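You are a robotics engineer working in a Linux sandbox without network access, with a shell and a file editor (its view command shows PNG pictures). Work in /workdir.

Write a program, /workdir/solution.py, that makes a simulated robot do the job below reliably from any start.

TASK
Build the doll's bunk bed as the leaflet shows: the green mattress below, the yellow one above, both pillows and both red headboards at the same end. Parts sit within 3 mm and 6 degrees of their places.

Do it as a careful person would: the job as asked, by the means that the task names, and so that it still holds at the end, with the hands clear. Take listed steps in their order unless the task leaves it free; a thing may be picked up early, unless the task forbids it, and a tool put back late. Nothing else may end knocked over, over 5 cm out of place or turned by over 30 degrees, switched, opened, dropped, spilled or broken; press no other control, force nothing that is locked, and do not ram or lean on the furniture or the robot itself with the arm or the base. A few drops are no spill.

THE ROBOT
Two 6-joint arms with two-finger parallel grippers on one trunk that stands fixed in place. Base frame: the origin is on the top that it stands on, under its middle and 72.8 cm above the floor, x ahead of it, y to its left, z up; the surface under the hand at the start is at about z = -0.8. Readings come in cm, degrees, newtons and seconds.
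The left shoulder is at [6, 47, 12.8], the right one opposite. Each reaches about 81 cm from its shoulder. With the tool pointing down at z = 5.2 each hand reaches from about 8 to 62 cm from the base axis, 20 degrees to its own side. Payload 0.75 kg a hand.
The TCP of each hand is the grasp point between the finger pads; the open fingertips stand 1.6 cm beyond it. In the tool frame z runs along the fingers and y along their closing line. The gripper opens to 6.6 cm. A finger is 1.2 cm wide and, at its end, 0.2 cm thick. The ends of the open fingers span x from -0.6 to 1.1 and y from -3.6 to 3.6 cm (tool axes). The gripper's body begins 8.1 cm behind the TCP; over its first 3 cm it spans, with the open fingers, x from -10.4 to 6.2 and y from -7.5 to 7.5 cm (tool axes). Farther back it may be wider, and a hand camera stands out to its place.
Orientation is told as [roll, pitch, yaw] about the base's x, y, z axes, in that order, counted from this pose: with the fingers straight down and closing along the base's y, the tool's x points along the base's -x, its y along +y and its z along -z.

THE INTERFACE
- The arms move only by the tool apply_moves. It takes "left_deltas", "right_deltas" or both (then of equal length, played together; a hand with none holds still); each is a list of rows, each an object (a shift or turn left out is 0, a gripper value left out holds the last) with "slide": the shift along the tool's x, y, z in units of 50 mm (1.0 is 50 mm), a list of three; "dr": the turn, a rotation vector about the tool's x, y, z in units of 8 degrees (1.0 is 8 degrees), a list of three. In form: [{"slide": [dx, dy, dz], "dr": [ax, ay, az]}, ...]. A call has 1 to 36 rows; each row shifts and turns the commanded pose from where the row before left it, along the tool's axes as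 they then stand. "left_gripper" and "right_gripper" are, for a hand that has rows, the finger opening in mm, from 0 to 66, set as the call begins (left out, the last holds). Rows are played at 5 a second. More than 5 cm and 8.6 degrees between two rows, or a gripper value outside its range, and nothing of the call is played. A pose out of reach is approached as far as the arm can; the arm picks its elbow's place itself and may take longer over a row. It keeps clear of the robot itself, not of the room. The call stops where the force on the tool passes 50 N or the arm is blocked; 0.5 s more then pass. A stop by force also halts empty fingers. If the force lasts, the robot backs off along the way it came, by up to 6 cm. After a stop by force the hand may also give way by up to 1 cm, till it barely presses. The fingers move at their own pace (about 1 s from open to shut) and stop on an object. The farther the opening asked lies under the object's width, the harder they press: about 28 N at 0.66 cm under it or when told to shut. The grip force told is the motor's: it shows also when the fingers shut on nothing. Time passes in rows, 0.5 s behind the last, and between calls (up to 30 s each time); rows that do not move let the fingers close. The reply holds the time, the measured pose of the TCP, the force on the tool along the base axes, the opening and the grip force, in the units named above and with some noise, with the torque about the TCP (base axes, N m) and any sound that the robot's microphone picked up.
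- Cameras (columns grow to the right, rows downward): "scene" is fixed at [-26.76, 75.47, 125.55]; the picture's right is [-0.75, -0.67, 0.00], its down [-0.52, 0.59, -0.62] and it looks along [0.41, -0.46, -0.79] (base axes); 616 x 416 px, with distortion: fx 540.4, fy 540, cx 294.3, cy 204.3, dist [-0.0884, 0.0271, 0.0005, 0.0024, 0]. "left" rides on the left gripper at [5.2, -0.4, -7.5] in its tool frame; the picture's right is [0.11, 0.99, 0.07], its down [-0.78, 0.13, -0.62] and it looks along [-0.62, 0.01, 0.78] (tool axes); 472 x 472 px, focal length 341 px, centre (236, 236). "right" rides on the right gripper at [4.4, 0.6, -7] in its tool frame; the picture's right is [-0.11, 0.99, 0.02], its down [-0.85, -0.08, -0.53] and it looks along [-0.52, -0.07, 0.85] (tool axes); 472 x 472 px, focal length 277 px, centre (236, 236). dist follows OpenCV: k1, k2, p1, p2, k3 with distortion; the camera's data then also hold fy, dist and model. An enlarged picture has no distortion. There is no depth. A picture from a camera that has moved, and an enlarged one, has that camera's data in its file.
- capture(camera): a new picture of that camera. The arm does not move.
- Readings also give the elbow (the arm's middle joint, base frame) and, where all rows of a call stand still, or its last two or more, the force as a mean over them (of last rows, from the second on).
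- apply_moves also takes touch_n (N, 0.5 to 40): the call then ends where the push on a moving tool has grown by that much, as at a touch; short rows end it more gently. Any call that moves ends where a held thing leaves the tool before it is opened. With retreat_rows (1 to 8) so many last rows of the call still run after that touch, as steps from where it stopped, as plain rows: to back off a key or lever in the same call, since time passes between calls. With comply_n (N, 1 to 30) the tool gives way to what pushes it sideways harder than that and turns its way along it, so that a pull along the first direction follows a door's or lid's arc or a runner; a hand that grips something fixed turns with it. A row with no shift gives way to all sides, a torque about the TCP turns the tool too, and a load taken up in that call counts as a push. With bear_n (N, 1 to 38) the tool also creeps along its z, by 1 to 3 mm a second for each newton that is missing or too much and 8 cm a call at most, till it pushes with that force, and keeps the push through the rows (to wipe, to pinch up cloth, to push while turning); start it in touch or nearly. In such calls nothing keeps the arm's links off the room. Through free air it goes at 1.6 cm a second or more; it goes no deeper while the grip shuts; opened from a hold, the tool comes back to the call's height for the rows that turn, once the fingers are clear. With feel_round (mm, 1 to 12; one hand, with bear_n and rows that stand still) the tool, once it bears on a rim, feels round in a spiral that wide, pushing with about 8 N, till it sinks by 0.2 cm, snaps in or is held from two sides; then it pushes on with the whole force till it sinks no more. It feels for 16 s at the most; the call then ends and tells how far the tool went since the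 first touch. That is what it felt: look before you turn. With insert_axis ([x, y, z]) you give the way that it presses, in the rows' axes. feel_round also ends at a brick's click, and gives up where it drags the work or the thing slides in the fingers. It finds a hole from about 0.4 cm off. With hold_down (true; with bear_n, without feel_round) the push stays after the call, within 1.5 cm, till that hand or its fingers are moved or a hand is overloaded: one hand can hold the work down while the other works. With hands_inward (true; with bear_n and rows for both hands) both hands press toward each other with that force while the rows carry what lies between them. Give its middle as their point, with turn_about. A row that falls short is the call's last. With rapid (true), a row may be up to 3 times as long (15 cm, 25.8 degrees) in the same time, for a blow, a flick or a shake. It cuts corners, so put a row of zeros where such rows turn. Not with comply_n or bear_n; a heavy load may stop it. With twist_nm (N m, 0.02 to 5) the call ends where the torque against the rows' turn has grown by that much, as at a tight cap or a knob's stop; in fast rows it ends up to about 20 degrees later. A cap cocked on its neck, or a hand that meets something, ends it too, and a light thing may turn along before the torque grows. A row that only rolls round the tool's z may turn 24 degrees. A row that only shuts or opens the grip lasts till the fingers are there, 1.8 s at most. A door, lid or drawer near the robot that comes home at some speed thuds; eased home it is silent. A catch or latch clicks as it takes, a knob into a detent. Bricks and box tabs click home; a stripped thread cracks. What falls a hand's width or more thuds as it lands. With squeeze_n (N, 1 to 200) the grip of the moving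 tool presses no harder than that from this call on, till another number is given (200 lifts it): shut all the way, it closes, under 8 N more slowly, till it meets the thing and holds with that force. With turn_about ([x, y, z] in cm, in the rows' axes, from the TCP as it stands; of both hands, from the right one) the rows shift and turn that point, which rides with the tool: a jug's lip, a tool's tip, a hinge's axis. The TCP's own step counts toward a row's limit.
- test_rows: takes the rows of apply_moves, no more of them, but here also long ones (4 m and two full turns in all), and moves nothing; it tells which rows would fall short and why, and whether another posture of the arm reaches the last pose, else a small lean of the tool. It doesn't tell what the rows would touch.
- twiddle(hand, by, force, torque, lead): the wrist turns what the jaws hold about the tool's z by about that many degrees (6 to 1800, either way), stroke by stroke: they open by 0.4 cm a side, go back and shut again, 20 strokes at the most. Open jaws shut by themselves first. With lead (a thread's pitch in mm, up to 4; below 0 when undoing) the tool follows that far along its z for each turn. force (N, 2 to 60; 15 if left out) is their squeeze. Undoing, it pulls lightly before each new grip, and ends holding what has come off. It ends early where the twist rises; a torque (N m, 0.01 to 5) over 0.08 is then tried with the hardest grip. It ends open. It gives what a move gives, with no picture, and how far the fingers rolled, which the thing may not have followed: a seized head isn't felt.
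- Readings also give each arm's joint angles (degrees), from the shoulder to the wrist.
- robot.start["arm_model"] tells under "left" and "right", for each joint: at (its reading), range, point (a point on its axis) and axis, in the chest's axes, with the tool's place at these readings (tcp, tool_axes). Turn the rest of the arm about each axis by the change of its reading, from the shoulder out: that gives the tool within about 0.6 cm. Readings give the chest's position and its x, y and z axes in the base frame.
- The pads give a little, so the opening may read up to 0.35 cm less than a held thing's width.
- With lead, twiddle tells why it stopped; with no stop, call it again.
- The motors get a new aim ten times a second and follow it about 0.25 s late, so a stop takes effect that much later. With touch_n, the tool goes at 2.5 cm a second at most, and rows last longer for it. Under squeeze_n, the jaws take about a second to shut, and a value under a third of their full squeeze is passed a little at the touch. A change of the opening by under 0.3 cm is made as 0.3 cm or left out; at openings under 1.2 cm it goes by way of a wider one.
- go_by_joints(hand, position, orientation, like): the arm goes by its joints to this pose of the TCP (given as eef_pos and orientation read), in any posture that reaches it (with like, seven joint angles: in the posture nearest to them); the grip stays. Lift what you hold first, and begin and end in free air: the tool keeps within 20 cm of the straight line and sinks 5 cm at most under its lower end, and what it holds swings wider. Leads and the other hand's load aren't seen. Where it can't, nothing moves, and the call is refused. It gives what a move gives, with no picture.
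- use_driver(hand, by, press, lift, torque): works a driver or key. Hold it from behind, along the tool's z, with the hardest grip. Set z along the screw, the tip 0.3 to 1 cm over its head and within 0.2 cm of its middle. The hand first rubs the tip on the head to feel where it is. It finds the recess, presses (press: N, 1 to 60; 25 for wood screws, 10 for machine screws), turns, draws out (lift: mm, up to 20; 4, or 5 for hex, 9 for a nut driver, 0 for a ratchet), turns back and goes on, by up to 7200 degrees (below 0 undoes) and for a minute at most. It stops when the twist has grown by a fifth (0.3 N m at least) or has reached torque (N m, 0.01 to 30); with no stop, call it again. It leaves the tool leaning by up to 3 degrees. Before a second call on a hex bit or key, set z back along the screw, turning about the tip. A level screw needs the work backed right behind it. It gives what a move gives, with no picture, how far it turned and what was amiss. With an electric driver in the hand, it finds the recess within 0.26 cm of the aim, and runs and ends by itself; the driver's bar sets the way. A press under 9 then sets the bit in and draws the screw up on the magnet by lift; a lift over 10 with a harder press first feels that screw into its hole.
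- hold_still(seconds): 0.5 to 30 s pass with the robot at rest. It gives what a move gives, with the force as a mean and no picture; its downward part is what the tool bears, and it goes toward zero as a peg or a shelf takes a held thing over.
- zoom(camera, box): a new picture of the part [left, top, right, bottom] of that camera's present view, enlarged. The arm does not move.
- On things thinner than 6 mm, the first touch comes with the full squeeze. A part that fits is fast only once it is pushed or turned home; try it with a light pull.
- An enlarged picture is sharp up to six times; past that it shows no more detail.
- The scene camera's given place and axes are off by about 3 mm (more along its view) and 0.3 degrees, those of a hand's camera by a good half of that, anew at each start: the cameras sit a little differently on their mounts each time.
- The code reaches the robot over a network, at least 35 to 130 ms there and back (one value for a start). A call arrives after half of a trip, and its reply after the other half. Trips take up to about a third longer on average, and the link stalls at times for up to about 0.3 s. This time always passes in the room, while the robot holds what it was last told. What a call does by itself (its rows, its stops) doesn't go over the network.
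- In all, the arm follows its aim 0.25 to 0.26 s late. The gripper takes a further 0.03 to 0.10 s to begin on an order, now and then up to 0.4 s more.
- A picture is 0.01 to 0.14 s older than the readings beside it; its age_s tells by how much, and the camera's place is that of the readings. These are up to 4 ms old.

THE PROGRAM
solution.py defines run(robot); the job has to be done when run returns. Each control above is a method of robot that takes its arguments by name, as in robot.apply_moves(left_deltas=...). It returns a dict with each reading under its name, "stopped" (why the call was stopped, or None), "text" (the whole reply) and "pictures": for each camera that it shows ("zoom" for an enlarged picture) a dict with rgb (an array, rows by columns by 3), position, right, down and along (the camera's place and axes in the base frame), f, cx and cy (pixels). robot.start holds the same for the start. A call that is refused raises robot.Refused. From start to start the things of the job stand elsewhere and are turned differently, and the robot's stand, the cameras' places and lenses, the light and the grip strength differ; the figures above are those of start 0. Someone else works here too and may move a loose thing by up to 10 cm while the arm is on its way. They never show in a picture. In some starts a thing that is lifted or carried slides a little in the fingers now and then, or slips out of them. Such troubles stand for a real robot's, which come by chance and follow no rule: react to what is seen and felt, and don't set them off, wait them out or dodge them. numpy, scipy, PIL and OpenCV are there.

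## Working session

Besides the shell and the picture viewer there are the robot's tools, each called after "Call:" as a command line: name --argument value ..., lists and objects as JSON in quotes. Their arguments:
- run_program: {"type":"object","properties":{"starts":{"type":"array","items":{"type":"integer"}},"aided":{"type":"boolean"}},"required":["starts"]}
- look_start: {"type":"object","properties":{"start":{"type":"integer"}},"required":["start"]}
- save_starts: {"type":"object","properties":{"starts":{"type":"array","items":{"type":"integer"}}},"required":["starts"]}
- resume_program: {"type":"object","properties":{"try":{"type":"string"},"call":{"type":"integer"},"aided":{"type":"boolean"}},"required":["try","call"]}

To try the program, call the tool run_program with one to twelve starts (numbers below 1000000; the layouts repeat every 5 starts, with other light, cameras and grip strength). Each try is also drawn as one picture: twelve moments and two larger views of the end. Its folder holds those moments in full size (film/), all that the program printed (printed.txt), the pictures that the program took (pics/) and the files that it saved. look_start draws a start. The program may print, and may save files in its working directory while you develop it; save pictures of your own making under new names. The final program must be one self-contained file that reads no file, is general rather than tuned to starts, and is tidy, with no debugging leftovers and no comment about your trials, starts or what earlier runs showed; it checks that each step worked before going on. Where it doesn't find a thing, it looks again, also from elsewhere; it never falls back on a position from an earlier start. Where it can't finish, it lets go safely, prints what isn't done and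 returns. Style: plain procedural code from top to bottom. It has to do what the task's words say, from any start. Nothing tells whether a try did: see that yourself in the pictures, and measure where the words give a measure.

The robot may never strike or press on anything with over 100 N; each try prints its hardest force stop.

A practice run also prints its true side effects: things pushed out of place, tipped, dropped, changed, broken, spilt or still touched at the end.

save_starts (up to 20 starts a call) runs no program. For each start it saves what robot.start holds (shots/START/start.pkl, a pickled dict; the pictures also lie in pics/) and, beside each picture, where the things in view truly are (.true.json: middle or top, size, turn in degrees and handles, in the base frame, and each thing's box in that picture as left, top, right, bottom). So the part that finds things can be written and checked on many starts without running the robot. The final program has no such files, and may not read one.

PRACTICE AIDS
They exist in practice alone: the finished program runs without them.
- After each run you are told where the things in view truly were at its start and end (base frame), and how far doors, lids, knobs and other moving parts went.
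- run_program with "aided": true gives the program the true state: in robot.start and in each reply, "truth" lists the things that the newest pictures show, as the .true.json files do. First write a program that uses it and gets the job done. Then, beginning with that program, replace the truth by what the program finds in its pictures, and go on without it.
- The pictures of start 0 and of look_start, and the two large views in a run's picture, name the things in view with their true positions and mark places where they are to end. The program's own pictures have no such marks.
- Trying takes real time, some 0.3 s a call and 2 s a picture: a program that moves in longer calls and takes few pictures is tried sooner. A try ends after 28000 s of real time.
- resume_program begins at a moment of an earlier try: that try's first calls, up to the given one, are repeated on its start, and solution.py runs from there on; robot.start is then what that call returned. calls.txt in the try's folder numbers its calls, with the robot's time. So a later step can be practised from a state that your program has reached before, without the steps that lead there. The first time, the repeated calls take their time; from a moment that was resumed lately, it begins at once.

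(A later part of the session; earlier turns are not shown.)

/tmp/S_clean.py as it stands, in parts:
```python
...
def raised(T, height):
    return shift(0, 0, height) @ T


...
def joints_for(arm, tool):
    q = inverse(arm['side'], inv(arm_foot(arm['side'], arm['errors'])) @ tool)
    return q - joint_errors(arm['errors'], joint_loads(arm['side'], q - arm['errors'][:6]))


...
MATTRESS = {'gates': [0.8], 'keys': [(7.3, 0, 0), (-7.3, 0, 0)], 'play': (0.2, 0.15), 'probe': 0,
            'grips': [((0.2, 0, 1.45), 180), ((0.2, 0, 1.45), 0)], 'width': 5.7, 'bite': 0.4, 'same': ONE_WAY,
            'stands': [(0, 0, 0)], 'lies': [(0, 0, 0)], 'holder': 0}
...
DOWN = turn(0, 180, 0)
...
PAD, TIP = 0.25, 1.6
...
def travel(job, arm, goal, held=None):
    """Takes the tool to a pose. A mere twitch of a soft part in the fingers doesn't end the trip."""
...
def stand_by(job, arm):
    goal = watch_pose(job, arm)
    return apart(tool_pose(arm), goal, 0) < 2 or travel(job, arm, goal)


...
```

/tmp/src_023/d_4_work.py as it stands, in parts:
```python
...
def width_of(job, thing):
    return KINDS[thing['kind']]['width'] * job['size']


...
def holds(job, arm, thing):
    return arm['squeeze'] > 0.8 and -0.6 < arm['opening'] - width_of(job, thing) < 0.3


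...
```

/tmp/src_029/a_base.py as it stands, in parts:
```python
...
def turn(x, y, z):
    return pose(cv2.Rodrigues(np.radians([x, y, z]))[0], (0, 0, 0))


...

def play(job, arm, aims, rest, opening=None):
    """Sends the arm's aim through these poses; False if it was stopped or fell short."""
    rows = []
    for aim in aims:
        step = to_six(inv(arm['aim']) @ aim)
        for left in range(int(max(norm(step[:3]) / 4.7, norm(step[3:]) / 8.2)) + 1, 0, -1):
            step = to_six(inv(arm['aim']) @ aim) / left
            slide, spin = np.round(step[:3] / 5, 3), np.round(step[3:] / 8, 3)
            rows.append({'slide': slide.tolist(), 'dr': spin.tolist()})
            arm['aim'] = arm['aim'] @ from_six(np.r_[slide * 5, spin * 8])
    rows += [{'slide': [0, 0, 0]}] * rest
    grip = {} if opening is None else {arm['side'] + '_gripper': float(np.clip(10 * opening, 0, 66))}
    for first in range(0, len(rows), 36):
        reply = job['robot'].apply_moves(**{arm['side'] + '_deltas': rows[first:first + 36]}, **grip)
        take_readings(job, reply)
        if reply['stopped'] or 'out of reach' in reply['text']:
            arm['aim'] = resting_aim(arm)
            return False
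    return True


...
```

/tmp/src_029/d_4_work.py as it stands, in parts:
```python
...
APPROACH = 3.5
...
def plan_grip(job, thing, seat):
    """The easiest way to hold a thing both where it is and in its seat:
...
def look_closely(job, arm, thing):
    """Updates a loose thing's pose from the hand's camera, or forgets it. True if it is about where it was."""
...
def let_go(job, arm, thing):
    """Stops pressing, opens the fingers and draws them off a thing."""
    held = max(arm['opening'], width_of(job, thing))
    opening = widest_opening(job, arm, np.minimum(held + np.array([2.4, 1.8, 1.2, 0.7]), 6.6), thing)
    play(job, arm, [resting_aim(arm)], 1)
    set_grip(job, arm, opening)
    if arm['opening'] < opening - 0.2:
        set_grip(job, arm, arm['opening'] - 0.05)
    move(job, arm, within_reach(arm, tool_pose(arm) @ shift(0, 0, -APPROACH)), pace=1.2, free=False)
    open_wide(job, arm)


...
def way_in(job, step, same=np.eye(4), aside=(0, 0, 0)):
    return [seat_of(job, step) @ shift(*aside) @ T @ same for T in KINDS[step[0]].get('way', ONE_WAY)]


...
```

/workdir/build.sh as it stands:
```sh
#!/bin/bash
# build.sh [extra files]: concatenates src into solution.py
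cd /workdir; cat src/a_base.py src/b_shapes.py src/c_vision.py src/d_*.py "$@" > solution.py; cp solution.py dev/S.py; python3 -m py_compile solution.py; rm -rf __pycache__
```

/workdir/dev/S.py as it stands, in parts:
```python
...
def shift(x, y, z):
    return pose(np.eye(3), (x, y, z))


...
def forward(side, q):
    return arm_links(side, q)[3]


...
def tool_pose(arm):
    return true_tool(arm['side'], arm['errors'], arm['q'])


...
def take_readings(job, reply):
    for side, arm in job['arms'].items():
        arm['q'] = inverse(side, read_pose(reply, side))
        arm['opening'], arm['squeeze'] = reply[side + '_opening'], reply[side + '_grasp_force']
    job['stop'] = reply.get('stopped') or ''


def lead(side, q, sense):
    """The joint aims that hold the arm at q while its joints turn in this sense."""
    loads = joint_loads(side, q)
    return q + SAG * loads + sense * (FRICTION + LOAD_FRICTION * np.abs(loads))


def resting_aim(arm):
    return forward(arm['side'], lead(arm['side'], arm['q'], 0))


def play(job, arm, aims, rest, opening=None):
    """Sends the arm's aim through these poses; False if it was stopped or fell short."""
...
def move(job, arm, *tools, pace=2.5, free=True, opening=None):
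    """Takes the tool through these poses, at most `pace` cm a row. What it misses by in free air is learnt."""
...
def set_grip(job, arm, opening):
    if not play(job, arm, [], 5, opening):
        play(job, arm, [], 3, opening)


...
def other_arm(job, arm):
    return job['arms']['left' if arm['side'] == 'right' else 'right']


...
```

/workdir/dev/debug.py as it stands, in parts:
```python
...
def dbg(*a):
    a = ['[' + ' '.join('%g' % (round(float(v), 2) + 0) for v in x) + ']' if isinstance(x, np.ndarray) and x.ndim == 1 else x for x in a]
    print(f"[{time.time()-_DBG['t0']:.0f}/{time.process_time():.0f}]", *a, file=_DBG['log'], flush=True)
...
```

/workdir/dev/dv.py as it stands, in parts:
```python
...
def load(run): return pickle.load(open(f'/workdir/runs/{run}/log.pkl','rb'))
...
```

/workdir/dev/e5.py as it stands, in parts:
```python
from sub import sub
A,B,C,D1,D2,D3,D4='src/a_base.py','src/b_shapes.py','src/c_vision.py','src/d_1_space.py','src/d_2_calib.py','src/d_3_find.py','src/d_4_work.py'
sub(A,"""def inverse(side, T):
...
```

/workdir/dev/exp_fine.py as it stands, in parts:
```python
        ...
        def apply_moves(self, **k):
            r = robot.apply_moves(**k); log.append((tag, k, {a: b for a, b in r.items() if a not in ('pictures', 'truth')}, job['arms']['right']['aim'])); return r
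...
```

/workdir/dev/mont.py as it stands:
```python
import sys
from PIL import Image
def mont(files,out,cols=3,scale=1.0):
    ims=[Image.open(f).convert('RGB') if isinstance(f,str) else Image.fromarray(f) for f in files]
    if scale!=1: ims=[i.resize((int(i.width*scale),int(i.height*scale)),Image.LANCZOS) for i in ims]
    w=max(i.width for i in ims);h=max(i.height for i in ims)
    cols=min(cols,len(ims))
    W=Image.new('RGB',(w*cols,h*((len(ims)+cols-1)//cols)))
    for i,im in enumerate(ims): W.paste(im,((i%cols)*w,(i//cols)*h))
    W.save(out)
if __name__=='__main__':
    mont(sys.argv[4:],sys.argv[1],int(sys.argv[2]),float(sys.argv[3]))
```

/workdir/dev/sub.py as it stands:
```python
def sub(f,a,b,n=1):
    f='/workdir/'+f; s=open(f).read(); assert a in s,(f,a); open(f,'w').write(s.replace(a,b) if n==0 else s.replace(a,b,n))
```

View /workdir/pics/m.png

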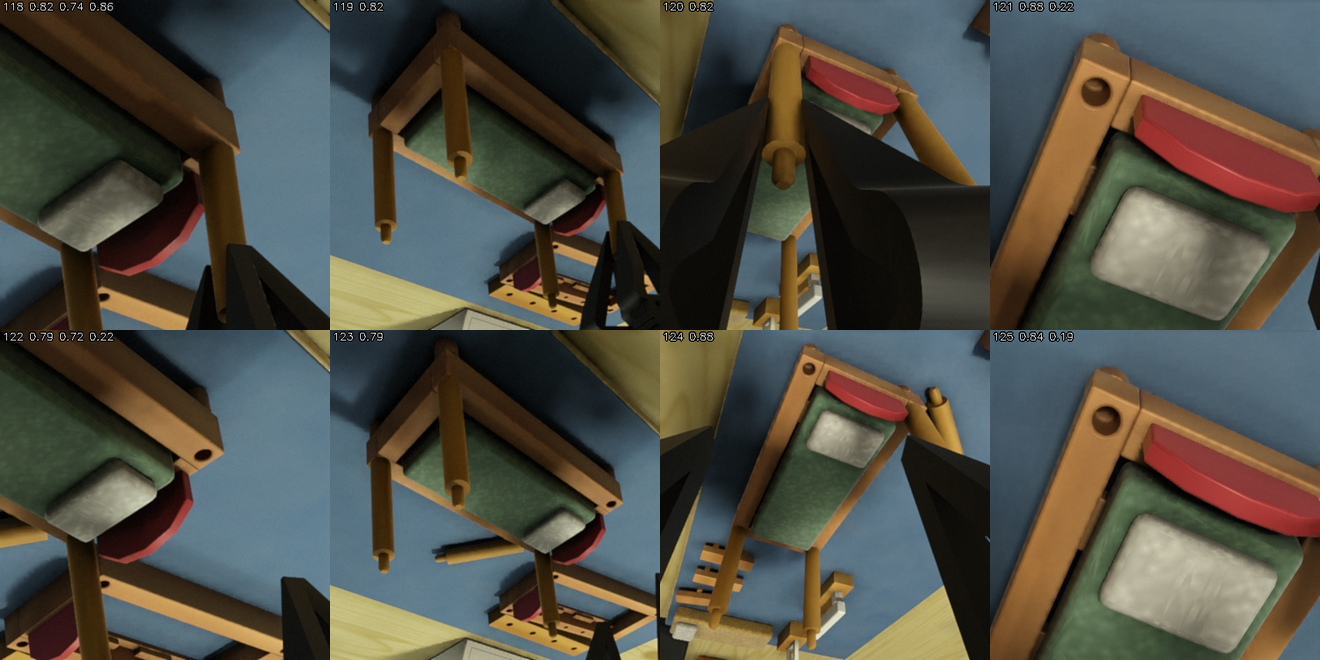

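```bash
cd /workdir && cat dev/res.sh; sed -n 214,226p runs/029_start48/calls.txt; cat > dev/mkrel.py <<'EOF'
# mkrel.py RUN STATECALL T_OF_LAST_MOVE_INDEX MODE : builds a release experiment
import sys, pickle, base64, zlib, subprocess, numpy as np
sys.path.insert(0,'/workdir/dev')
run, call, mode = sys.argv[1], int(sys.argv[2]), sys.argv[3]
import S
n, job = pickle.load(open(f'/workdir/runs/{run}/state{call}.pkl','rb'))
log = pickle.load(open(f'/workdir/runs/{run}/log.pkl','rb'))
lines = open(f'/workdir/runs/{run}/log.txt').read().split('\n')
k = -1; on = False
for l in lines:
    if '    move ' in l: k += 1
    if 'STEP' in l and l.endswith(f'call {call}'): on = True
    if on and 'ease True' in l: break
m = log['moves'][k]; print(m['side'], m['T'][:3,3])
arm = job['arms'][m['side']]; g = m['goals'][-1]
arm['aim'] = S.forward(m['side'], S.lead(m['side'], g, np.sign(g - m['q0'])))
job.pop('shapes')
blob = base64.b64encode(zlib.compress(pickle.dumps((job, m['side'])))).decode()
open('/tmp/rel.py','w').write(f"\nBLOB='{blob}'\nMODE='{mode}'\n" + open('/workdir/dev/x_release.py').read())
subprocess.run(['/workdir/build.sh','/tmp/rel.py'])
EOF
cat > dev/x_release.py <<'EOF'
import pickle, base64, zlib
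np.set_printoptions(suppress=True, linewidth=200, precision=2)
def run(robot):
    job, side = pickle.loads(zlib.decompress(base64.b64decode(BLOB))); job['robot'] = robot
    arm = job['arms'][side]; other = other_arm(job, arm)['side']
    def show(tag):
        r = robot.capture(camera=other); take_readings(job, r) if side + '_eef_pos' in r else None
        posts = [t for t in r['truth'] if 'post' in t['name'] or 'lower' in t['name']]
        print(tag, tool_pose(arm)[:3, 3], r.get(side + '_wrist_force'), arm['opening'], [{k: v for k, v in t.items() if k in ('middle', 'tilt')} for t in posts if t['middle'][1] > 3 and t['middle'][0] < 24 or 'lower' in t['name'] or t['middle'][2] < 3])
    take_readings(job, robot.hold_still(seconds=0.5)); show('start')
    if MODE == 'old':
        play(job, arm, [resting_aim(arm)], 1); show('rest')
        set_grip(job, arm, 3.72); show('open')
    move(job, arm, tool_pose(arm) @ shift(0, 0, -3.5), pace=1.2, free=False); show('up')
    set_grip(job, arm, 6.6); show('wide')
EOF
python3 dev/mkrel.py 029_start48 198 old; python3 -c "
import json,glob; f=sorted(glob.glob('/workdir/shots/*/pics/*.true.json')+glob.glob('/workdir/shots/*/*.true.json'))[0]; d=json.load(open(f)); print(f, type(d), (d if isinstance(d,list) else list(d.items()))[:1])" | cut -c1-600
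```

```text
#!/bin/bash
# res.sh RUN CALL [STOP_AT]: builds a debug program that resumes from that state
cd /workdir; python3 -c "
import base64,zlib
print('RESUME =',repr(base64.b64encode(zlib.compress(open('runs/$1/state$2.pkl','rb').read()))))
print('STOP_AT = ${3:-None}')" > /tmp/resume.py; ./build.sh dev/debug.py /tmp/resume.py
214 377.1 s zoom
215 377.3 s zoom
216 379.8 s apply_moves
217 381.0 s apply_moves
218 383.1 s apply_moves
219 383.2 s zoom
220 383.3 s zoom
221 383.3 s zoom
222 383.5 s zoom
223 384.6 s apply_moves
224 386.6 s apply_moves
225 388.7 s apply_moves
226 390.7 s apply_moves
left [19.92  8.3   9.7 ]
/workdir/shots/0/pics/000_left.true.json <class 'dict'> [('time_s', 0.0)]
```

Call:
resume_program --try "029_start48" --call 222 --aided true

```text
start 48: the program crashed; ended at 385 s after 2 calls; force stops 0; side effects: bunk post2 is still touched; picture: runs/030_start48/film.png
truly, at the start (base frame, cm): bed post middle [40.6, 27.5, 5.7], turned 180.0 degrees; bed post middle [40.3, 23.8, 5.7], turned 103.0 degrees; bed post middle [40.1, 20.0, 5.7], turned -134.0 degrees; bed post middle [39.9, 16.2, 5.7], turned -3.0 degrees; upper bunk frame middle [33.2, 21.2, 3.0], turned 93.0 degrees; bed slat middle [18.7, -14.7, 1.8], turned 87.0 degrees; bed slat middle [18.4, -19.4, 1.8], turned -93.0 degrees; bed slat middle [16.8, -24.5, 1.8], turned -82.0 degrees; green mattress middle [20.4, 23.0, 2.0], turned -93.0 degrees; yellow mattress middle [21.0, -32.3, 2.0], turned -3.0 degrees; guard rail middle [31.7, -18.8, 3.0], turned 87.0 degrees; bunk ladder middle [31.9, -30.6, 7.8], turned -93.0 degrees; lower bunk frame middle [22.9, 0.7, 3.6], turned -93.0 degrees; blue work board middle [30.0, 0.3, 1.4], turned -93.0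 degrees; leaflet middle [58.9, 37.1, 13.2], turned -93.0 degrees; toy crane jib middle [72.2, -4.5, 14.4], turned to 0.0 degrees (shut 0.0, open 90.0)
truly, at the end (base frame, cm): bed post middle [25.8, -7.3, 7.2], turned 136.0 degrees; bed post middle [20.0, 8.4, 7.2], turned 71.0 degrees; bed post middle [26.9, 8.1, 7.2], turned -148.0 degrees; bed post middle [18.9, -6.9, 7.2], turned -36.0 degrees; upper bunk frame middle [33.2, 21.2, 3.0], turned 93.0 degrees; bed slat middle [18.7, -14.7, 1.8], turned 87.0 degrees; bed slat middle [18.4, -19.4, 1.8], turned -93.0 degrees; bed slat middle [16.8, -24.5, 1.8], turned -82.0 degrees; green mattress middle [23.0, 0.7, 4.3], turned -94.0 degrees; yellow mattress middle [21.0, -32.3, 2.0], turned -3.0 degrees; guard rail middle [31.7, -18.8, 3.0], turned 87.0 degrees; bunk ladder middle [31.9, -30.6, 7.8], turned -93.0 degrees; lower bunk frame middle [22.9, 0.6, 3.6], turned -94.0 degrees; blue work board middle [30.0, 0.3, 1.4], turned -93.0 degrees
truly, parts that move: toy crane jib turns from 0 (shut) to 90 (open) degrees: 0 at the start, 0 to 0 on the way, 0 at the end
Traceback (most recent call last):
  File "solution.py", line 1393, in run
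    take_readings(job, robot.hold_still(seconds=0.5)); show('start')
                                                       ~~~~^^^^^^^^^
  File "solution.py", line 1392, in show
    print(tag, tool_pose(arm)[:3, 3], r.get(side + '_wrist_force'), arm['opening'], [{k: v for k, v in t.items() if k in ('middle', 'tilt')} for t in posts if t['middle'][1] > 3 and t['middle'][0] < 24 or 'lower' in t['name'] or t['middle'][2] < 3])
                                                                                                                                                               ~^^^^^^^^^^
KeyError: 'middle'
```

```bash
cd /workdir && python3 -c "
import json; d=json.load(open('/workdir/shots/0/pics/000_left.true.json')); print({k:(v[:2] if isinstance(v,list) else v) for k,v in d.items()})" | cut -c1-900
```

```text
{'time_s': 0.0, 'things': [{'name': 'bed post', 'centre': [39.1, 31.5, 4.9], 'size': [1.3, 1.3, 9.0], 'yaw': 72.0, 'tilt': 0, 'foot_top_z': [0.4, 9.4], 'box': [388, 172, 428, 210]}, {'name': 'bed post', 'centre': [39.4, 27.8, 4.9], 'size': [1.3, 1.3, 9.0], 'yaw': 76.0, 'tilt': 0, 'foot_top_z': [0.4, 9.4], 'box': [351, 170, 370, 197]}]}
```

```bash
cd /workdir && sed -i "s/\[{k: v for k, v in t.items() if k in ('middle', 'tilt')} for t in posts/[(t['centre'], t['tilt']) for t in posts/; s/t\['middle'\]/t['centre']/g" dev/x_release.py && python3 dev/mkrel.py 029_start48 198 old
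```

```text
left [19.92  8.3   9.7 ]
```

Call:
resume_program --try "029_start48" --call 222 --aided true

```text
start 48: the program ran to its end; ended at 392 s after 10 calls; force stops 0; side effects: none; picture: runs/031_start48/film.png
truly, at the start (base frame, cm): bed post middle [40.6, 27.5, 5.7], turned 180.0 degrees; bed post middle [40.3, 23.8, 5.7], turned 103.0 degrees; bed post middle [40.1, 20.0, 5.7], turned -134.0 degrees; bed post middle [39.9, 16.2, 5.7], turned -3.0 degrees; upper bunk frame middle [33.2, 21.2, 3.0], turned 93.0 degrees; bed slat middle [18.7, -14.7, 1.8], turned 87.0 degrees; bed slat middle [18.4, -19.4, 1.8], turned -93.0 degrees; bed slat middle [16.8, -24.5, 1.8], turned -82.0 degrees; green mattress middle [20.4, 23.0, 2.0], turned -93.0 degrees; yellow mattress middle [21.0, -32.3, 2.0], turned -3.0 degrees; guard rail middle [31.7, -18.8, 3.0], turned 87.0 degrees; bunk ladder middle [31.9, -30.6, 7.8], turned -93.0 degrees; lower bunk frame middle [22.9, 0.7, 3.6], turned -93.0 degrees; blue work board middle [30.0, 0.3, 1.4], turned -93.0 degrees; leaflet middle [58.9, 37.1, 13.2], turned -93.0 degrees; toy crane jib middle [72.2, -4.5, 14.4], turned to 0.0 degrees (shut 0.0, open 90.0)
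truly, at the end (base frame, cm): bed post middle [25.8, -7.3, 7.2], turned 124.0 degrees; bed post middle [19.8, 8.7, 7.2], turned 43.0 degrees; bed post middle [26.9, 8.2, 7.2], turned -158.0 degrees; bed post middle [18.8, -6.8, 7.2], turned 10.0 degrees; upper bunk frame middle [33.2, 21.2, 3.0], turned 93.0 degrees; bed slat middle [18.7, -14.7, 1.8], turned 87.0 degrees; bed slat middle [18.4, -19.4, 1.8], turned -93.0 degrees; bed slat middle [16.8, -24.5, 1.8], turned -82.0 degrees; green mattress middle [22.9, 0.6, 4.3], turned -94.0 degrees; yellow mattress middle [21.0, -32.3, 2.0], turned -3.0 degrees; guard rail middle [31.7, -18.8, 3.0], turned 87.0 degrees; bunk ladder middle [31.9, -30.6, 7.8], turned -93.0 degrees; lower bunk frame middle [22.8, 0.7, 3.6], turned -94.0 degrees; blue work board middle [30.0, 0.3, 1.4], turned -93.0 degrees
truly, parts that move: toy crane jib turns from 0 (shut) to 90 (open) degrees: 0 at the start, 0 to 0 on the way, 0 at the end
start [19.93  8.28  9.68] None 1.17 [([20.0, 8.4, 7.2], 3), ([22.9, 0.6, 3.6], 0)]
rest [19.93  8.27  9.69] None 1.17 [([20.0, 8.4, 7.2], 3), ([22.9, 0.6, 3.6], 0)]
open [19.92  8.27  9.7 ] None 3.67 [([19.8, 8.7, 7.2], 0), ([22.8, 0.7, 3.6], 0)]
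up [19.84  8.7  13.04] None 3.67 [([19.8, 8.7, 7.2], 0), ([22.8, 0.7, 3.6], 0)]
wide [19.88  8.67 13.21] None 6.56 [([19.8, 8.7, 7.2], 0), ([22.8, 0.7, 3.6], 0)]
```

```bash
cd /workdir && cat > dev/x_release.py <<'EOF'
import pickle, base64, zlib
np.set_printoptions(suppress=True, linewidth=200, precision=2)
def run(robot):
    job, side = pickle.loads(zlib.decompress(base64.b64decode(BLOB))); job['robot'] = robot
    arm = job['arms'][side]; other = other_arm(job, arm)['side']
    def show(tag):
        h = robot.apply_moves(**{side + '_deltas': [{'slide': [0, 0, 0]}] * 3}); take_readings(job, h)
        r = robot.capture(camera=other)
        posts = [t for t in r['truth'] if 'post' in t['name']]
        print(tag, tool_pose(arm)[:3, 3], h.get(side + '_wrist_force'), arm['opening'], arm['squeeze'], [(t['centre'], t['tilt']) for t in posts if t['centre'][1] > 3 and t['centre'][0] < 24 or t['centre'][2] < 3], [t['yaw'] for t in posts])
    show('start')
    if 'r' in MODE:
        play(job, arm, [resting_aim(arm)], 1); show('rest')
    if 'u' in MODE:
        up = np.sign(joints_for(arm, raised(tool_pose(arm), 1)) - arm['q'])
        play(job, arm, [forward(side, lead(side, arm['q'], up))], 1); show('unload')
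    if 's' in MODE:
        for n in (8, 2):
            robot.apply_moves(**{side + '_deltas': [{'slide': [0, 0, 0]}] * 3}, squeeze_n=n); show('sq%d' % n)
        robot.apply_moves(**{side + '_deltas': [{'slide': [0, 0, 0]}] * 5, side + '_gripper': 37.2})
    else:
        set_grip(job, arm, 3.72)
    show('open')
    move(job, arm, tool_pose(arm) @ shift(0, 0, -3.5), pace=1.2, free=False); show('up')
EOF
python3 dev/mkrel.py 029_start48 198 rs
```

```text
left [19.92  8.3   9.7 ]
```

Call:
resume_program --try "029_start48" --call 222 --aided true

```text
start 48: the program ran to its end; ended at 398 s after 17 calls; force stops 0; side effects: the hand isn't clear of bunk post2; picture: runs/032_start48/film.png
truly, at the start (base frame, cm): bed post middle [40.6, 27.5, 5.7], turned 180.0 degrees; bed post middle [40.3, 23.8, 5.7], turned 103.0 degrees; bed post middle [40.1, 20.0, 5.7], turned -134.0 degrees; bed post middle [39.9, 16.2, 5.7], turned -3.0 degrees; upper bunk frame middle [33.2, 21.2, 3.0], turned 93.0 degrees; bed slat middle [18.7, -14.7, 1.8], turned 87.0 degrees; bed slat middle [18.4, -19.4, 1.8], turned -93.0 degrees; bed slat middle [16.8, -24.5, 1.8], turned -82.0 degrees; green mattress middle [20.4, 23.0, 2.0], turned -93.0 degrees; yellow mattress middle [21.0, -32.3, 2.0], turned -3.0 degrees; guard rail middle [31.7, -18.8, 3.0], turned 87.0 degrees; bunk ladder middle [31.9, -30.6, 7.8], turned -93.0 degrees; lower bunk frame middle [22.9, 0.7, 3.6], turned -93.0 degrees; blue work board middle [30.0, 0.3, 1.4], turned -93.0 degrees; leaflet middle [58.9, 37.1, 13.2], turned -93.0 degrees; toy crane jib middle [72.2, -4.5, 14.4], turned to 0.0 degrees (shut 0.0, open 90.0)
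truly, at the end (base frame, cm): bed post middle [25.8, -7.3, 7.2], turned 136.0 degrees; bed post middle [20.0, 8.6, 7.2], turned 72.0 degrees; bed post middle [26.9, 8.1, 7.2], turned -148.0 degrees; bed post middle [18.9, -6.9, 7.2], turned -36.0 degrees; upper bunk frame middle [33.2, 21.2, 3.0], turned 93.0 degrees; bed slat middle [18.7, -14.7, 1.8], turned 87.0 degrees; bed slat middle [18.4, -19.4, 1.8], turned -93.0 degrees; bed slat middle [16.8, -24.5, 1.8], turned -82.0 degrees; green mattress middle [23.0, 0.7, 4.3], turned -94.0 degrees; yellow mattress middle [21.0, -32.3, 2.0], turned -3.0 degrees; guard rail middle [31.7, -18.8, 3.0], turned 87.0 degrees; bunk ladder middle [31.9, -30.6, 7.8], turned -93.0 degrees; lower bunk frame middle [22.9, 0.6, 3.6], turned -94.0 degrees; blue work board middle [30.0, 0.3, 1.4], turned -93.0 degrees
truly, parts that move: toy crane jib turns from 0 (shut) to 90 (open) degrees: 0 at the start, 0 to 0 on the way, 0 at the end
start [19.93  8.27  9.68] [0.5, -3.7, 13.6] 1.17 31.0 [([20.0, 8.4, 7.2], 3)] [136.0, 71.0, -148.0, -36.0]
rest [19.93  8.28  9.7 ] [0.3, -1.0, 2.7] 1.17 31.3 [([20.0, 8.4, 7.2], 3)] [136.0, 71.0, -148.0, -36.0]
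sq8 [19.95  8.28  9.7 ] [0.1, -0.4, 1.1] 1.22 9.5 [([20.0, 8.4, 7.2], 3)] [136.0, 71.0, -148.0, -36.0]
sq2 [19.96  8.28  9.7 ] [-0.7, 0.5, -0.9] 1.26 4.6 [([20.0, 8.4, 7.2], 3)] [136.0, 71.0, -148.0, -36.0]
open [19.97  8.32  9.72] [-0.7, 0.5, -0.9] 3.76 0.0 [([20.0, 8.6, 7.2], 0)] [136.0, 72.0, -148.0, -36.0]
up [19.96  8.64 13.22] [0.5, 0.0, -4.6] 3.76 0.0 [([20.0, 8.6, 7.2], 0)] [136.0, 72.0, -148.0, -36.0]
```

```bash
cd /workdir && python3 dev/mkrel.py 029_start46 198 rs; awk '/call 68/,/call 120/' runs/029_start53/log.txt | cut -c1-190; echo; awk '/call 325/,/call 364/' runs/029_start53/log.txt | grep -v '   move' | cut -c1-220; echo; awk '/call 69/,/call 75/' runs/029_start47/log.txt | cut -c1-190
```

```text
left [21.54  6.78  9.06]
[213/51] STEP ('green mattress', 'lower frame', (0, 0, -0.8)) call 68
[213/51] plan green mattress (0.62, 'left', 'lean', -5) [-58 -84 126 -4 41 35]
[218/51]     move l [19.8 23.8 30.2] [19.8 23.8 6.6] miss [0.08 -0.1 0.15] [-0.4 -0.1 -0.3] F [1.5, 0.2, 3.7] t 192.0
[218/51]   look True #39:0.95,0.95,0.67 [0.02 0.09 0.1 1.38 0.39 0.06]
[219/51]     move l [19.9 23.8 5.7] miss [0.04 -0.04 0.1] [-0.1 -0.3 0.1] F [1.2, -0.9, 3.7] t 193.5
[221/51]     move l [19.9 23.6 3.2] miss [0.02 -0.04 0.12] [-0.1 -0.1 0.2] F [1.5, -1.7, 4.3] t 195.7
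[222/51]     grip 5.13 5.22 3.4
[225/51]     move l [19.9 23.5 6.7] miss [0.03 0.06 0.02] [0.5 0 0.1] F [0.1, 0.1, -5.6] t 200.0
[225/51] PICK green mattress True 5.22
[230/51] !! stopped in row 19 (left hand): the held thing left the tool; the commanded pose is now the measured one ['t: 204.9', "left joints allow a turn about the tool's z of: [150.0, -190
[230/51]     move l [19.9 23.6 10.3] [22.4 1.2 10.3] [22.4 1.2 8.8] miss [0.08 0.29 1.44] [0 0 0.2] F [1.9, -4.2, 0.5] t 204.9
[230/51] FORGET green mattress [22.55 1.46 7.63]
[232/51]     grip 6.6 6.6 0.0
[233/51]     move l [22.5 1.8 13.7] miss [0.11 0.07 -0.43] [0.4 0.2 0.1] F [-0.7, 1.1, -4.2] t 209.8
[233/51] STEP ('green mattress', 'lower frame', (0, 0, -0.8)) call 79
[237/51]     move l [22.6 1.8 26.3] [21.1 1.7 26.3] miss [0.06 -0.05 -0.49] [0.5 0 0] F [-1.2, 4.6, -2.1] t 216.4
[244/55] spot green mattress #42:0.55,0.57,0.52,0.81,0.70 -> [22.2 1.1 3.4 3.1 -1.4 86.7]
[244/55] plan green mattress (0.56, 'left', 'lean', -5) [-70 -49 69 -4 67 22]
[249/55]     move l [22.4 1.1 25.8] [22.4 1.1 9.5] miss [-0.11 0 0.17] [-0.1 0.1 -0.2] F [0.7, -2.1, 3.5] t 227.1
[249/55]   look True #43:0.68,0.76,0.55 [-0.14 -0.11 -0.36 0.53 4.88 -1.48]
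[250/55]     move l [22.5 1.4 8.1] miss [0.08 0 -0.02] [0.1 0.1 0.2] F [4.4, -9.9, 0.5] t 228.8
[252/55]     move l [22.4 1.1 5.6] miss [-0.08 -0.04 0.01] [-0.2 0.1 -0.1] F [0.3, -3.1, 3.8] t 230.9
[254/55]     grip 5.13 5.34 9.4
[256/55] !! stopped in row 4 (left hand): the held thing left the tool; the commanded pose is now the measured one ['t: 234.6', "left joints allow a turn about the tool's z of: [140.0, -200.
[256/55]     move l [22.4 1.1 9.1] miss [-0.09 0.01 -2.1] [0.1 0.1 0.2] F [0.4, -2.2, 0.4] t 234.6
[256/55] PICK green mattress False 5.04
[256/55] STEP ('green mattress', 'lower frame', (0, 0, -0.8)) call 88
[256/55] plan green mattress (1.12, 'right', 'lean', -5) [71 -45 62 0 70 -20]
[262/55]     move l [22.4 1.2 28.4] [22.4 15 28.4] [5.2 15 28.4] miss [-0.03 -0.12 -0.09] [0.5 0.3 -0.4] F [-2.1, -4.8, 2.4] t 244.4
[268/56]     move r [22.5 -15.2 28.6] [21.7 -1.2 28.6] [22.5 1.2 9.1] miss [0.02 -0.13 -0.35] [-0.5 -0.4 -0.1] F [0.6, 1.8, 2.8] t 254.0
[269/56]   look True #44:0.95,0.95,0.47 [0.39 0.08 -0.25 -1.87 -1.94 1.31]
[270/56]     move r [22.3 1.5 7.9] miss [0.21 -0.16 -0.25] [-0.5 0.2 -0.1] F [4.5, 11.6, -0.2] t 255.7
[272/56]     move r [22.3 1.7 5.4] miss [-0.06 -0.02 0.04] [-0.2 0.1 -0.1] F [-0.3, -1.5, 3.6] t 257.9
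[274/56]     grip 5.13 5.22 3.1
[277/56]     move r [22.2 1.7 8.9] miss [-0.03 -0.08 -0.11] [-0.1 0.1 -0.3] F [0.0, -0.5, -4.8] t 262.2
[277/56] PICK green mattress True 5.22
[278/56]   bed True #45:0.75 [-0.02 0.09 0 0 0 0.03]
[279/56]     move r [22.3 1.5 8.8] miss [-0.14 0.03 -0.06] [-0.1 -0.2 0.1] F [2.0, 9.3, -0.9] t 263.8
[282/57]   meas True 5.22 #46:0,0.86 n29:0.76 d [0.1 0 0.3 -1.8 -0.1 0.1] off [-0.12 0.3 3.71 3.3 -0.03 0.18] reg [0 0 0]
[285/57]     move r [22.3 1.6 9.1] [22.3 1.6 7.3] miss [-0.12 0.01 -0.03] [0.3 -0.1 0] F [0.7, 1.2, 2.3] t 267.1
[288/58]   meas True 5.22 #50:1,0.83 n29:0.79 d [0 0 0 -0.4 0.2 0.1] off [0.01 0.18 2.26 0.54 0.24 -0.08] reg [0 0 0]
[291/58]     move r [22.3 1.6 8.8] [22.3 1.6 6.9] miss [0.1 -0.08 0.01] [0.1 0.1 -0.2] F [0.6, 1.9, 3.1] t 270.9
[293/58]     move r [22.3 1.6 8.8] [22.3 1.6 6.9] miss [-0.04 0.11 -0.04] [0 0.1 -0.2] F [0.5, 1.5, 3.2] t 273.4
[296/58]     move r [22.3 1.6 5.5] miss [0.03 -0.07 -0.01] [-0.1 -0.1 0] F [2.7, 10.7, -0.4] t 276.3
[296/58]   ease True draws 3 [0.1 0.05 1.07] [0.02 0.07 0.35] end [-0.07 -0.04 -0.26]
[298/58]     grip 6.08 6.12 0.1
[300/58]     move r [22.2 1.2 9] miss [0.01 0.04 0.01] [-0.3 0.1 0.1] F [0.4, -0.4, -3.2] t 281.2
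[301/58]     grip 6.6 6.6 0.0
[303/58] SEAT green mattress True #54:0.97,0.28,0.95 [-0.09 -0.09 -0.07 0.1 0.02 0.23]
[303/58] STEP ('post', 'lower frame', (-8.2, -3.7, 3.6)) call 120

[633/77] STEP ('slat', 'upper frame', (0, 0, -1.2)) call 325
[633/77] plan slat (3.0, 'right', 'lean', -25) [84 -68 109 -34 52 102]
[633/77] plan slat (0.34, 'right', 'lean', -5) [69 -85 128 -9 44 60]
[639/77]     grip 6.6 6.57 0.0
[639/77]   look True #166:0.90,0.90 [-0.07 -0.02 0.44 -0.59 0 0.04]
[646/77]     grip 0 1.59 33.3
[650/77] PICK slat True 1.59
[660/78]   meas True 1.59 #168:77,0.89 n1:0.74 d [0.1 0.1 -0.1 -1.3 -0.7 0.3] off [0.27 0.13 4.29 -0.52 -13.23 -0.08] reg [-0.01 0 0.07]
[665/78]   meas True 1.59 #172:75,0.87 n1:0.88 d [0 0 0 -0.4 0.4 0.3] off [0.13 0.15 2.29 0.45 -12.23 -0.42] reg [-0.01 -0.01 0.08]
[688/78]   ease False draws 5 [0.11 0.01 1.91] [0.19 -0.03 1.39] [0.19 -0.03 1.21] [0.27 -0.05 0.78] [0.34 -0.05 0.76] end [0.69 -0.05 0.86]
[697/80]   meas True 1.59 #176:79,0.87 n29:0.77 d [0.2 0 -0.1 -0.4 -12 -0.5] off [0.06 0.02 2.53 -12.01 -12.27 -0.29] reg [0.02 0.02 0.07]
[697/80] PUTBACK slat
[711/80]     grip 4.1 4.08 0.0
[713/80]     grip 6.6 6.57 0.1
[713/80] STEP ('slat', 'upper frame', (0, 0, -1.2)) call 364

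[210/47] STEP ('green mattress', 'lower frame', (0, 0, -0.8)) call 69
[210/47] plan green mattress (0.66, 'left', 'lean', -5) [-52 -84 127 -9 44 44]
[215/48]     move l [21.1 24.9 29.9] [21.1 24.9 6.5] miss [-0.02 -0.03 -0.08] [-0.2 -0.1 -0.1] F [1.4, -1.3, 3.0] t 190.3
[215/48]   look True #38:0.95,0.95,0.75 [-0.03 -0.04 -0.06 0.78 0.43 0.02]
[216/48]     move l [21.3 24.9 5.5] miss [0 0.06 0.04] [0 0 -0.1] F [0.1, -1.1, 3.3] t 191.8
[218/48]     move l [21.3 24.6 3] miss [0.07 -0.01 0.04] [-0.1 0.3 -0.1] F [0.6, -1.4, 4.3] t 193.9
[219/48]     grip 5.32 5.42 3.9
[222/48] !! stopped in row 10 (left hand): the held thing left the tool; the commanded pose is now the measured one ['t: 198.6', "left joints allow a turn about the tool's z of: [130.0, -220
[222/48]     move l [21.3 24.6 6.5] miss [0.04 0.03 -0.16] [0.2 0 0.2] F [3.0, -2.8, 1.5] t 198.6
[222/48] PICK green mattress False 5.3
[222/48] STEP ('green mattress', 'lower frame', (0, 0, -0.8)) call 75
```

Call:
resume_program --try "029_start46" --call 223 --aided true

```text
start 46: the program ran to its end; ended at 391 s after 17 calls; force stops 0; side effects: the hand isn't clear of bunk post2; picture: runs/033_start46/film.png
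truly, at the start (base frame, cm): bed post middle [42.7, 25.9, 5.2], turned -1.0 degrees; bed post middle [42.4, 22.1, 5.2], turned 104.0 degrees; bed post middle [42.1, 18.2, 5.2], turned -67.0 degrees; bed post middle [41.8, 14.4, 5.2], turned -43.0 degrees; upper bunk frame middle [33.8, 21.0, 2.5], turned 84.0 degrees; bed slat middle [19.5, -16.7, 1.3], turned -95.0 degrees; bed slat middle [19.1, -21.5, 1.3], turned 85.0 degrees; bed slat middle [18.7, -26.3, 1.3], turned 85.0 degrees; green mattress middle [22.1, 21.8, 1.5], turned -95.0 degrees; yellow mattress middle [21.5, -34.8, 1.5], turned -5.0 degrees; guard rail middle [32.7, -21.2, 2.5], turned 85.0 degrees; bunk ladder middle [32.7, -33.3, 7.4], turned -95.0 degrees; lower bunk frame middle [24.1, -1.1, 3.1], turned -95.0 degrees; blue work board middle [31.4, -1.7, 0.8], turned -95.0 degrees; leaflet middle [61.0, 34.6, 12.6], turned -95.0 degrees
truly, at the end (base frame, cm): bed post middle [27.1, -9.3, 6.8], turned -34.0 degrees; bed post middle [21.1, 7.0, 6.8], turned 80.0 degrees; bed post middle [28.3, 6.5, 6.8], turned -77.0 degrees; bed post middle [20.0, -8.8, 6.8], turned -72.0 degrees; upper bunk frame middle [33.8, 21.0, 2.5], turned 84.0 degrees; bed slat middle [19.5, -16.7, 1.3], turned -95.0 degrees; bed slat middle [19.1, -21.5, 1.3], turned 85.0 degrees; bed slat middle [18.7, -26.3, 1.3], turned 85.0 degrees; green mattress middle [24.1, -1.0, 3.8], turned -95.0 degrees; yellow mattress middle [21.5, -34.8, 1.5], turned -5.0 degrees; guard rail middle [32.7, -21.2, 2.5], turned 85.0 degrees; bunk ladder middle [32.7, -33.3, 7.4], turned -95.0 degrees; lower bunk frame middle [24.1, -1.1, 3.1], turned -94.0 degrees; blue work board middle [31.4, -1.7, 0.8], turned -95.0 degrees
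truly, parts that move: toy till eight key slides from 0 (shut) to 3 (open) mm: -0 at the start, -0 to -0 on the way, -0 at the end
start [21.54  6.76  9.08] [0.4, -2.0, 7.0] 1.2 21.7 [([21.2, 6.9, 6.8], 2)] [-34.0, 73.0, -77.0, -72.0]
rest [21.51  6.75  9.02] [-3.1, 5.2, 8.1] 1.23 21.5 [([21.2, 6.9, 6.8], 2)] [-34.0, 75.0, -77.0, -72.0]
sq8 [21.53  6.73  8.84] [0.0, 0.9, 6.6] 1.26 8.7 [([21.2, 6.9, 6.8], 2)] [-34.0, 76.0, -77.0, -72.0]
sq2 [21.54  6.76  8.52] [-1.4, 2.4, 2.7] 1.29 2.8 [([21.1, 7.0, 6.8], 1)] [-34.0, 80.0, -77.0, -72.0]
open [21.54  6.77  8.43] [-0.3, 0.7, 2.9] 3.69 0.0 [([21.1, 7.0, 6.8], 0)] [-34.0, 80.0, -77.0, -72.0]
up [21.58  7.04 10.5 ] [-0.4, -0.3, -4.0] 3.69 0.0 [([21.1, 7.0, 6.8], 0)] [-34.0, 80.0, -77.0, -72.0]
```

```bash
cd /workdir; cat > dev/a.py <<'EOF'
import pickle, numpy as np, S
np.set_printoptions(suppress=True, precision=2, linewidth=200)
log = pickle.load(open('/workdir/runs/029_start46/log.pkl','rb'))
for m in log['moves']:
    if m['k'].get('pace')==0.35: print(m['T'][:3,3], m['goals'][-1]-m['q0'], m['q']-m['q0'])
EOF
cd dev && python3 a.py; cd ..; grep -h "left the tool" runs/029_start{46,47,50,53}/log.txt | cut -c1-420 | head -4; python3 dev/dv.py 029_start53 4 -0.7 39 41 43 44
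```

```text
[24.48 -1.1   5.07] [-0.13  0.19  0.96  0.14 -1.78 -0.12] [-0.13  0.1   1.07  0.3  -1.69 -0.17]
[27.52 -9.37  9.17] [ 0.09 -0.99  3.47 -0.14 -3.36  0.21] [ 0.12 -1.12  3.22 -0.21 -3.18  0.06]
[20.37 -8.87  9.07] [ 0.02 -0.52  2.71 -0.12 -2.93 -0.07] [ 0.04 -0.62  2.39 -0.05 -2.49 -0.37]
[28.76  6.3   8.95] [ 0.03 -0.01  1.93 -0.12 -2.91  0.25] [ 0.13 -0.06  1.85 -0.35 -3.06  0.28]
[21.54  6.78  9.06] [-0.01 -0.    1.85  0.07 -2.67 -0.01] [-0.12  0.03  1.4   0.19 -2.46 -0.31]
[213/44] !! stopped in row 4 (left hand): the held thing left the tool; the commanded pose is now the measured one ['t: 191.6', "left joints allow a turn about the tool's z of: [120.0, -220.0]", 'stopped in row 4 (left hand): the held thing left the tool; the commanded pose is now the measured one']
[222/48] !! stopped in row 10 (left hand): the held thing left the tool; the commanded pose is now the measured one ['t: 198.6', "left joints allow a turn about the tool's z of: [130.0, -220.0]", 'stopped in row 10 (left hand): the held thing left the tool; the commanded pose is now the measured one']
[229/48] !! stopped in row 4 (left hand): the held thing left the tool; the commanded pose is now the measured one ['t: 206.6', "left joints allow a turn about the tool's z of: [130.0, -220.0]", 'stopped in row 4 (left hand): the held thing left the tool; the commanded pose is now the measured one']
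[252/66] !! stopped in row 3 (left hand): the held thing left the tool; the commanded pose is now the measured one ['t: 206.0', "left joints allow a turn about the tool's z of: [140.0, -200.0]", 'stopped in row 3 (left hand): the held thing left the tool; the commanded pose is now the measured one']
```

View /workdir/pics/m.png

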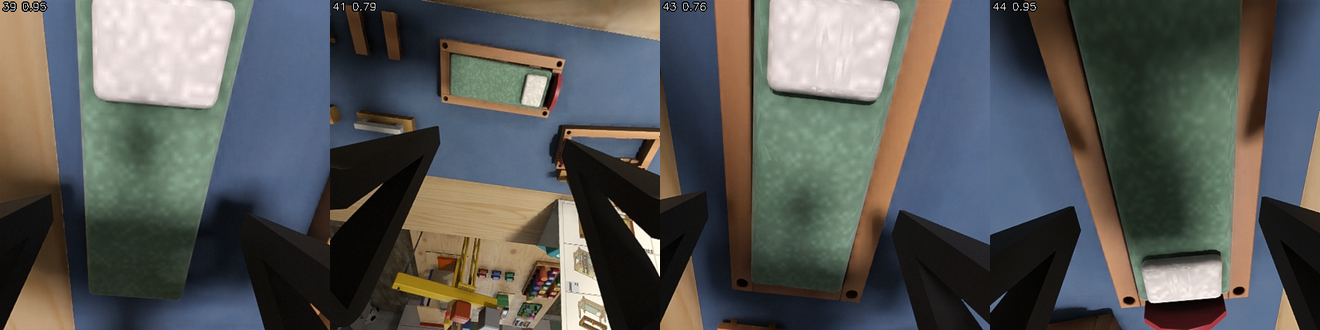

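```bash
cd /workdir && cat > dev/e6.py <<'EOF'
from sub import sub
sub('src/a_base.py', "def play(job, arm, aims, rest, opening=None):", "def play(job, arm, aims, rest, opening=None, **grip):")
sub('src/a_base.py', """    grip = {} if opening is None else {arm['side'] + '_gripper': float(np.clip(10 * opening, 0, 66))}
""", """    if opening is not None:
        grip[arm['side'] + '_gripper'] = float(np.clip(10 * opening, 0, 66))
""")
sub('src/d_4_work.py', '''    """Stops pressing, opens the fingers and draws them off a thing."""''',
 '''    """Stops pressing, eases the grip so that the thing doesn't spring away, and draws the open fingers off it."""''')
sub('src/d_4_work.py', """    play(job, arm, [resting_aim(arm)], 1)
    set_grip(job, arm, opening)
    if arm['opening'] < opening - 0.2:
        set_grip(job, arm, arm['opening'] - 0.05)
""", """    play(job, arm, [resting_aim(arm)], 1)
    for squeeze in (12, 5, 2):
        play(job, arm, [], 3, squeeze_n=squeeze)
    set_grip(job, arm, opening)
    if arm['opening'] < opening - 0.2:
        set_grip(job, arm, arm['opening'] - 0.05)
    play(job, arm, [], 1, squeeze_n=200)
""")
EOF
cat dev/sub.py; cd dev && python3 e6.py; cd ..; cat > dev/x_matt.py <<'EOF'
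def try_step(job, step):
    thing = next(t for t in job['things'] if t['kind'] == 'green mattress'); robot = job['robot']
    def true_rel():
        r = robot.capture(camera=arm['side']); t = [t for t in r['truth'] if t['name'] == 'green mattress']
        return t and (np.array(t[0]['foot_top_z']) - tool_pose(arm)[2, 3] + 1.6).round(1).tolist() + [t[0]['tilt']]
    res = {}
    for i in range(32):
        bite, under = [(0.4, 0.25), (0.7, 0.25), (0.4, 0.5), (0.7, 0.5)][i % 4]
        MATTRESS['bite'] = bite
        arm = job['arms']['left']
        grip = shift(*np.multiply((0.2, 0, 1.45), job['size'])) @ turn(0, 0, 180) @ DOWN @ turn(0, -5, 0) @ shift(-PAD, 0, bite - TIP)
        if i == 0:
            g0 = plan_grip(job, thing, way_in(job, step)[-1])[3]; flip = np.eye(4) if g0[0, 0] * grip[0, 0] > 0 else turn(0, 0, 180)
            stand_by(job, other_arm(job, arm))
        grip = flip @ grip
        travel(job, arm, thing['pose'] @ grip @ shift(0, 0, -APPROACH)); look_closely(job, arm, thing)
        goal = thing['pose'] @ grip
        move(job, arm, goal @ shift(0, 0, -2.5)); move(job, arm, goal, pace=0.8, free=False)
        set_grip(job, arm, width_of(job, thing) - under); out = [(arm['opening'], arm['squeeze'])]; stops = 0
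        for k, (T, pace) in enumerate([(raised(goal, 3), 0.8), (shift(0, -6, 3) @ goal, 2.5), (raised(goal, 3), 2.5)]):
            for _ in range(3):
                if move(job, arm, T, pace=pace): break
                stops += 1
            if k != 1: out += [(arm['opening'], arm['squeeze']), true_rel()]
        dbg('TEST', bite, under, stops, holds(job, arm, thing), out)
        if holds(job, arm, thing): move(job, arm, goal, pace=0.8, free=False)
        set_grip(job, arm, 6.6); move(job, arm, raised(goal, 4), free=False)
    raise SystemExit
EOF
dev/res.sh 029_start53 68; ./build.sh dev/debug.py /tmp/resume.py dev/x_matt.py
```

```text
def sub(f,a,b,n=1):
    f='/workdir/'+f; s=open(f).read(); assert a in s,(f,a); open(f,'w').write(s.replace(a,b) if n==0 else s.replace(a,b,n))
```

Call:
resume_program --try "029_start53" --call 68 --aided true

```text
start 53: the program ran to its end; ended at 814 s after 424 calls; force stops 0; side effects: none; picture: runs/034_start53/film.png
truly, at the start (base frame, cm): bed post middle [40.6, 27.5, 5.7], turned 180.0 degrees; bed post middle [40.3, 23.8, 5.7], turned 103.0 degrees; bed post middle [40.1, 20.0, 5.7], turned -134.0 degrees; bed post middle [39.9, 16.2, 5.7], turned -3.0 degrees; upper bunk frame middle [33.2, 21.2, 3.0], turned 93.0 degrees; bed slat middle [18.7, -14.7, 1.8], turned 87.0 degrees; bed slat middle [18.4, -19.4, 1.8], turned -93.0 degrees; bed slat middle [16.8, -24.5, 1.8], turned -82.0 degrees; green mattress middle [20.4, 23.0, 2.0], turned -93.0 degrees; yellow mattress middle [21.0, -32.3, 2.0], turned -3.0 degrees; guard rail middle [31.7, -18.8, 3.0], turned 87.0 degrees; bunk ladder middle [31.9, -30.6, 7.8], turned -93.0 degrees; lower bunk frame middle [22.9, 0.7, 3.6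], turned -93.0 degrees; blue work board middle [30.0, 0.3, 1.4], turned -93.0 degrees; leaflet middle [58.9, 37.1, 13.2], turned -93.0 degrees; toy crane jib middle [72.2, -4.5, 14.4], turned to 0.0 degrees (shut 0.0, open 90.0)
truly, at the end (base frame, cm): bed post middle [40.6, 27.5, 5.7], turned 180.0 degrees; bed post middle [40.3, 23.8, 5.7], turned 103.0 degrees; bed post middle [40.1, 20.0, 5.7], turned -134.0 degrees; bed post middle [39.9, 16.2, 5.7], turned -3.0 degrees; upper bunk frame middle [33.2, 21.2, 3.0], turned 93.0 degrees; bed slat middle [18.7, -14.7, 1.8], turned 87.0 degrees; bed slat middle [18.4, -19.4, 1.8], turned -93.0 degrees; bed slat middle [16.8, -24.5, 1.8], turned -82.0 degrees; green mattress middle [20.8, 23.3, 2.0], turned -93.0 degrees; yellow mattress middle [21.0, -32.3, 2.0], turned -3.0 degrees; guard rail middle [31.7, -18.8, 3.0], turned 87.0 degrees; bunk ladder middle [31.9, -30.6, 7.8], turned -93.0 degrees; lower bunk frame middle [22.9, 0.7, 3.6], turned -93.0 degrees; blue work board middle [30.0, 0.3, 1.4], turned -93.0 degrees; leaflet middle [58.9, 37.1, 13.2], turned -93.0 degrees
truly, parts that move: toy crane jib turns from 0 (shut) to 90 (open) degrees: 0 at the start, 0 to 0 on the way, 0 at the end
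```

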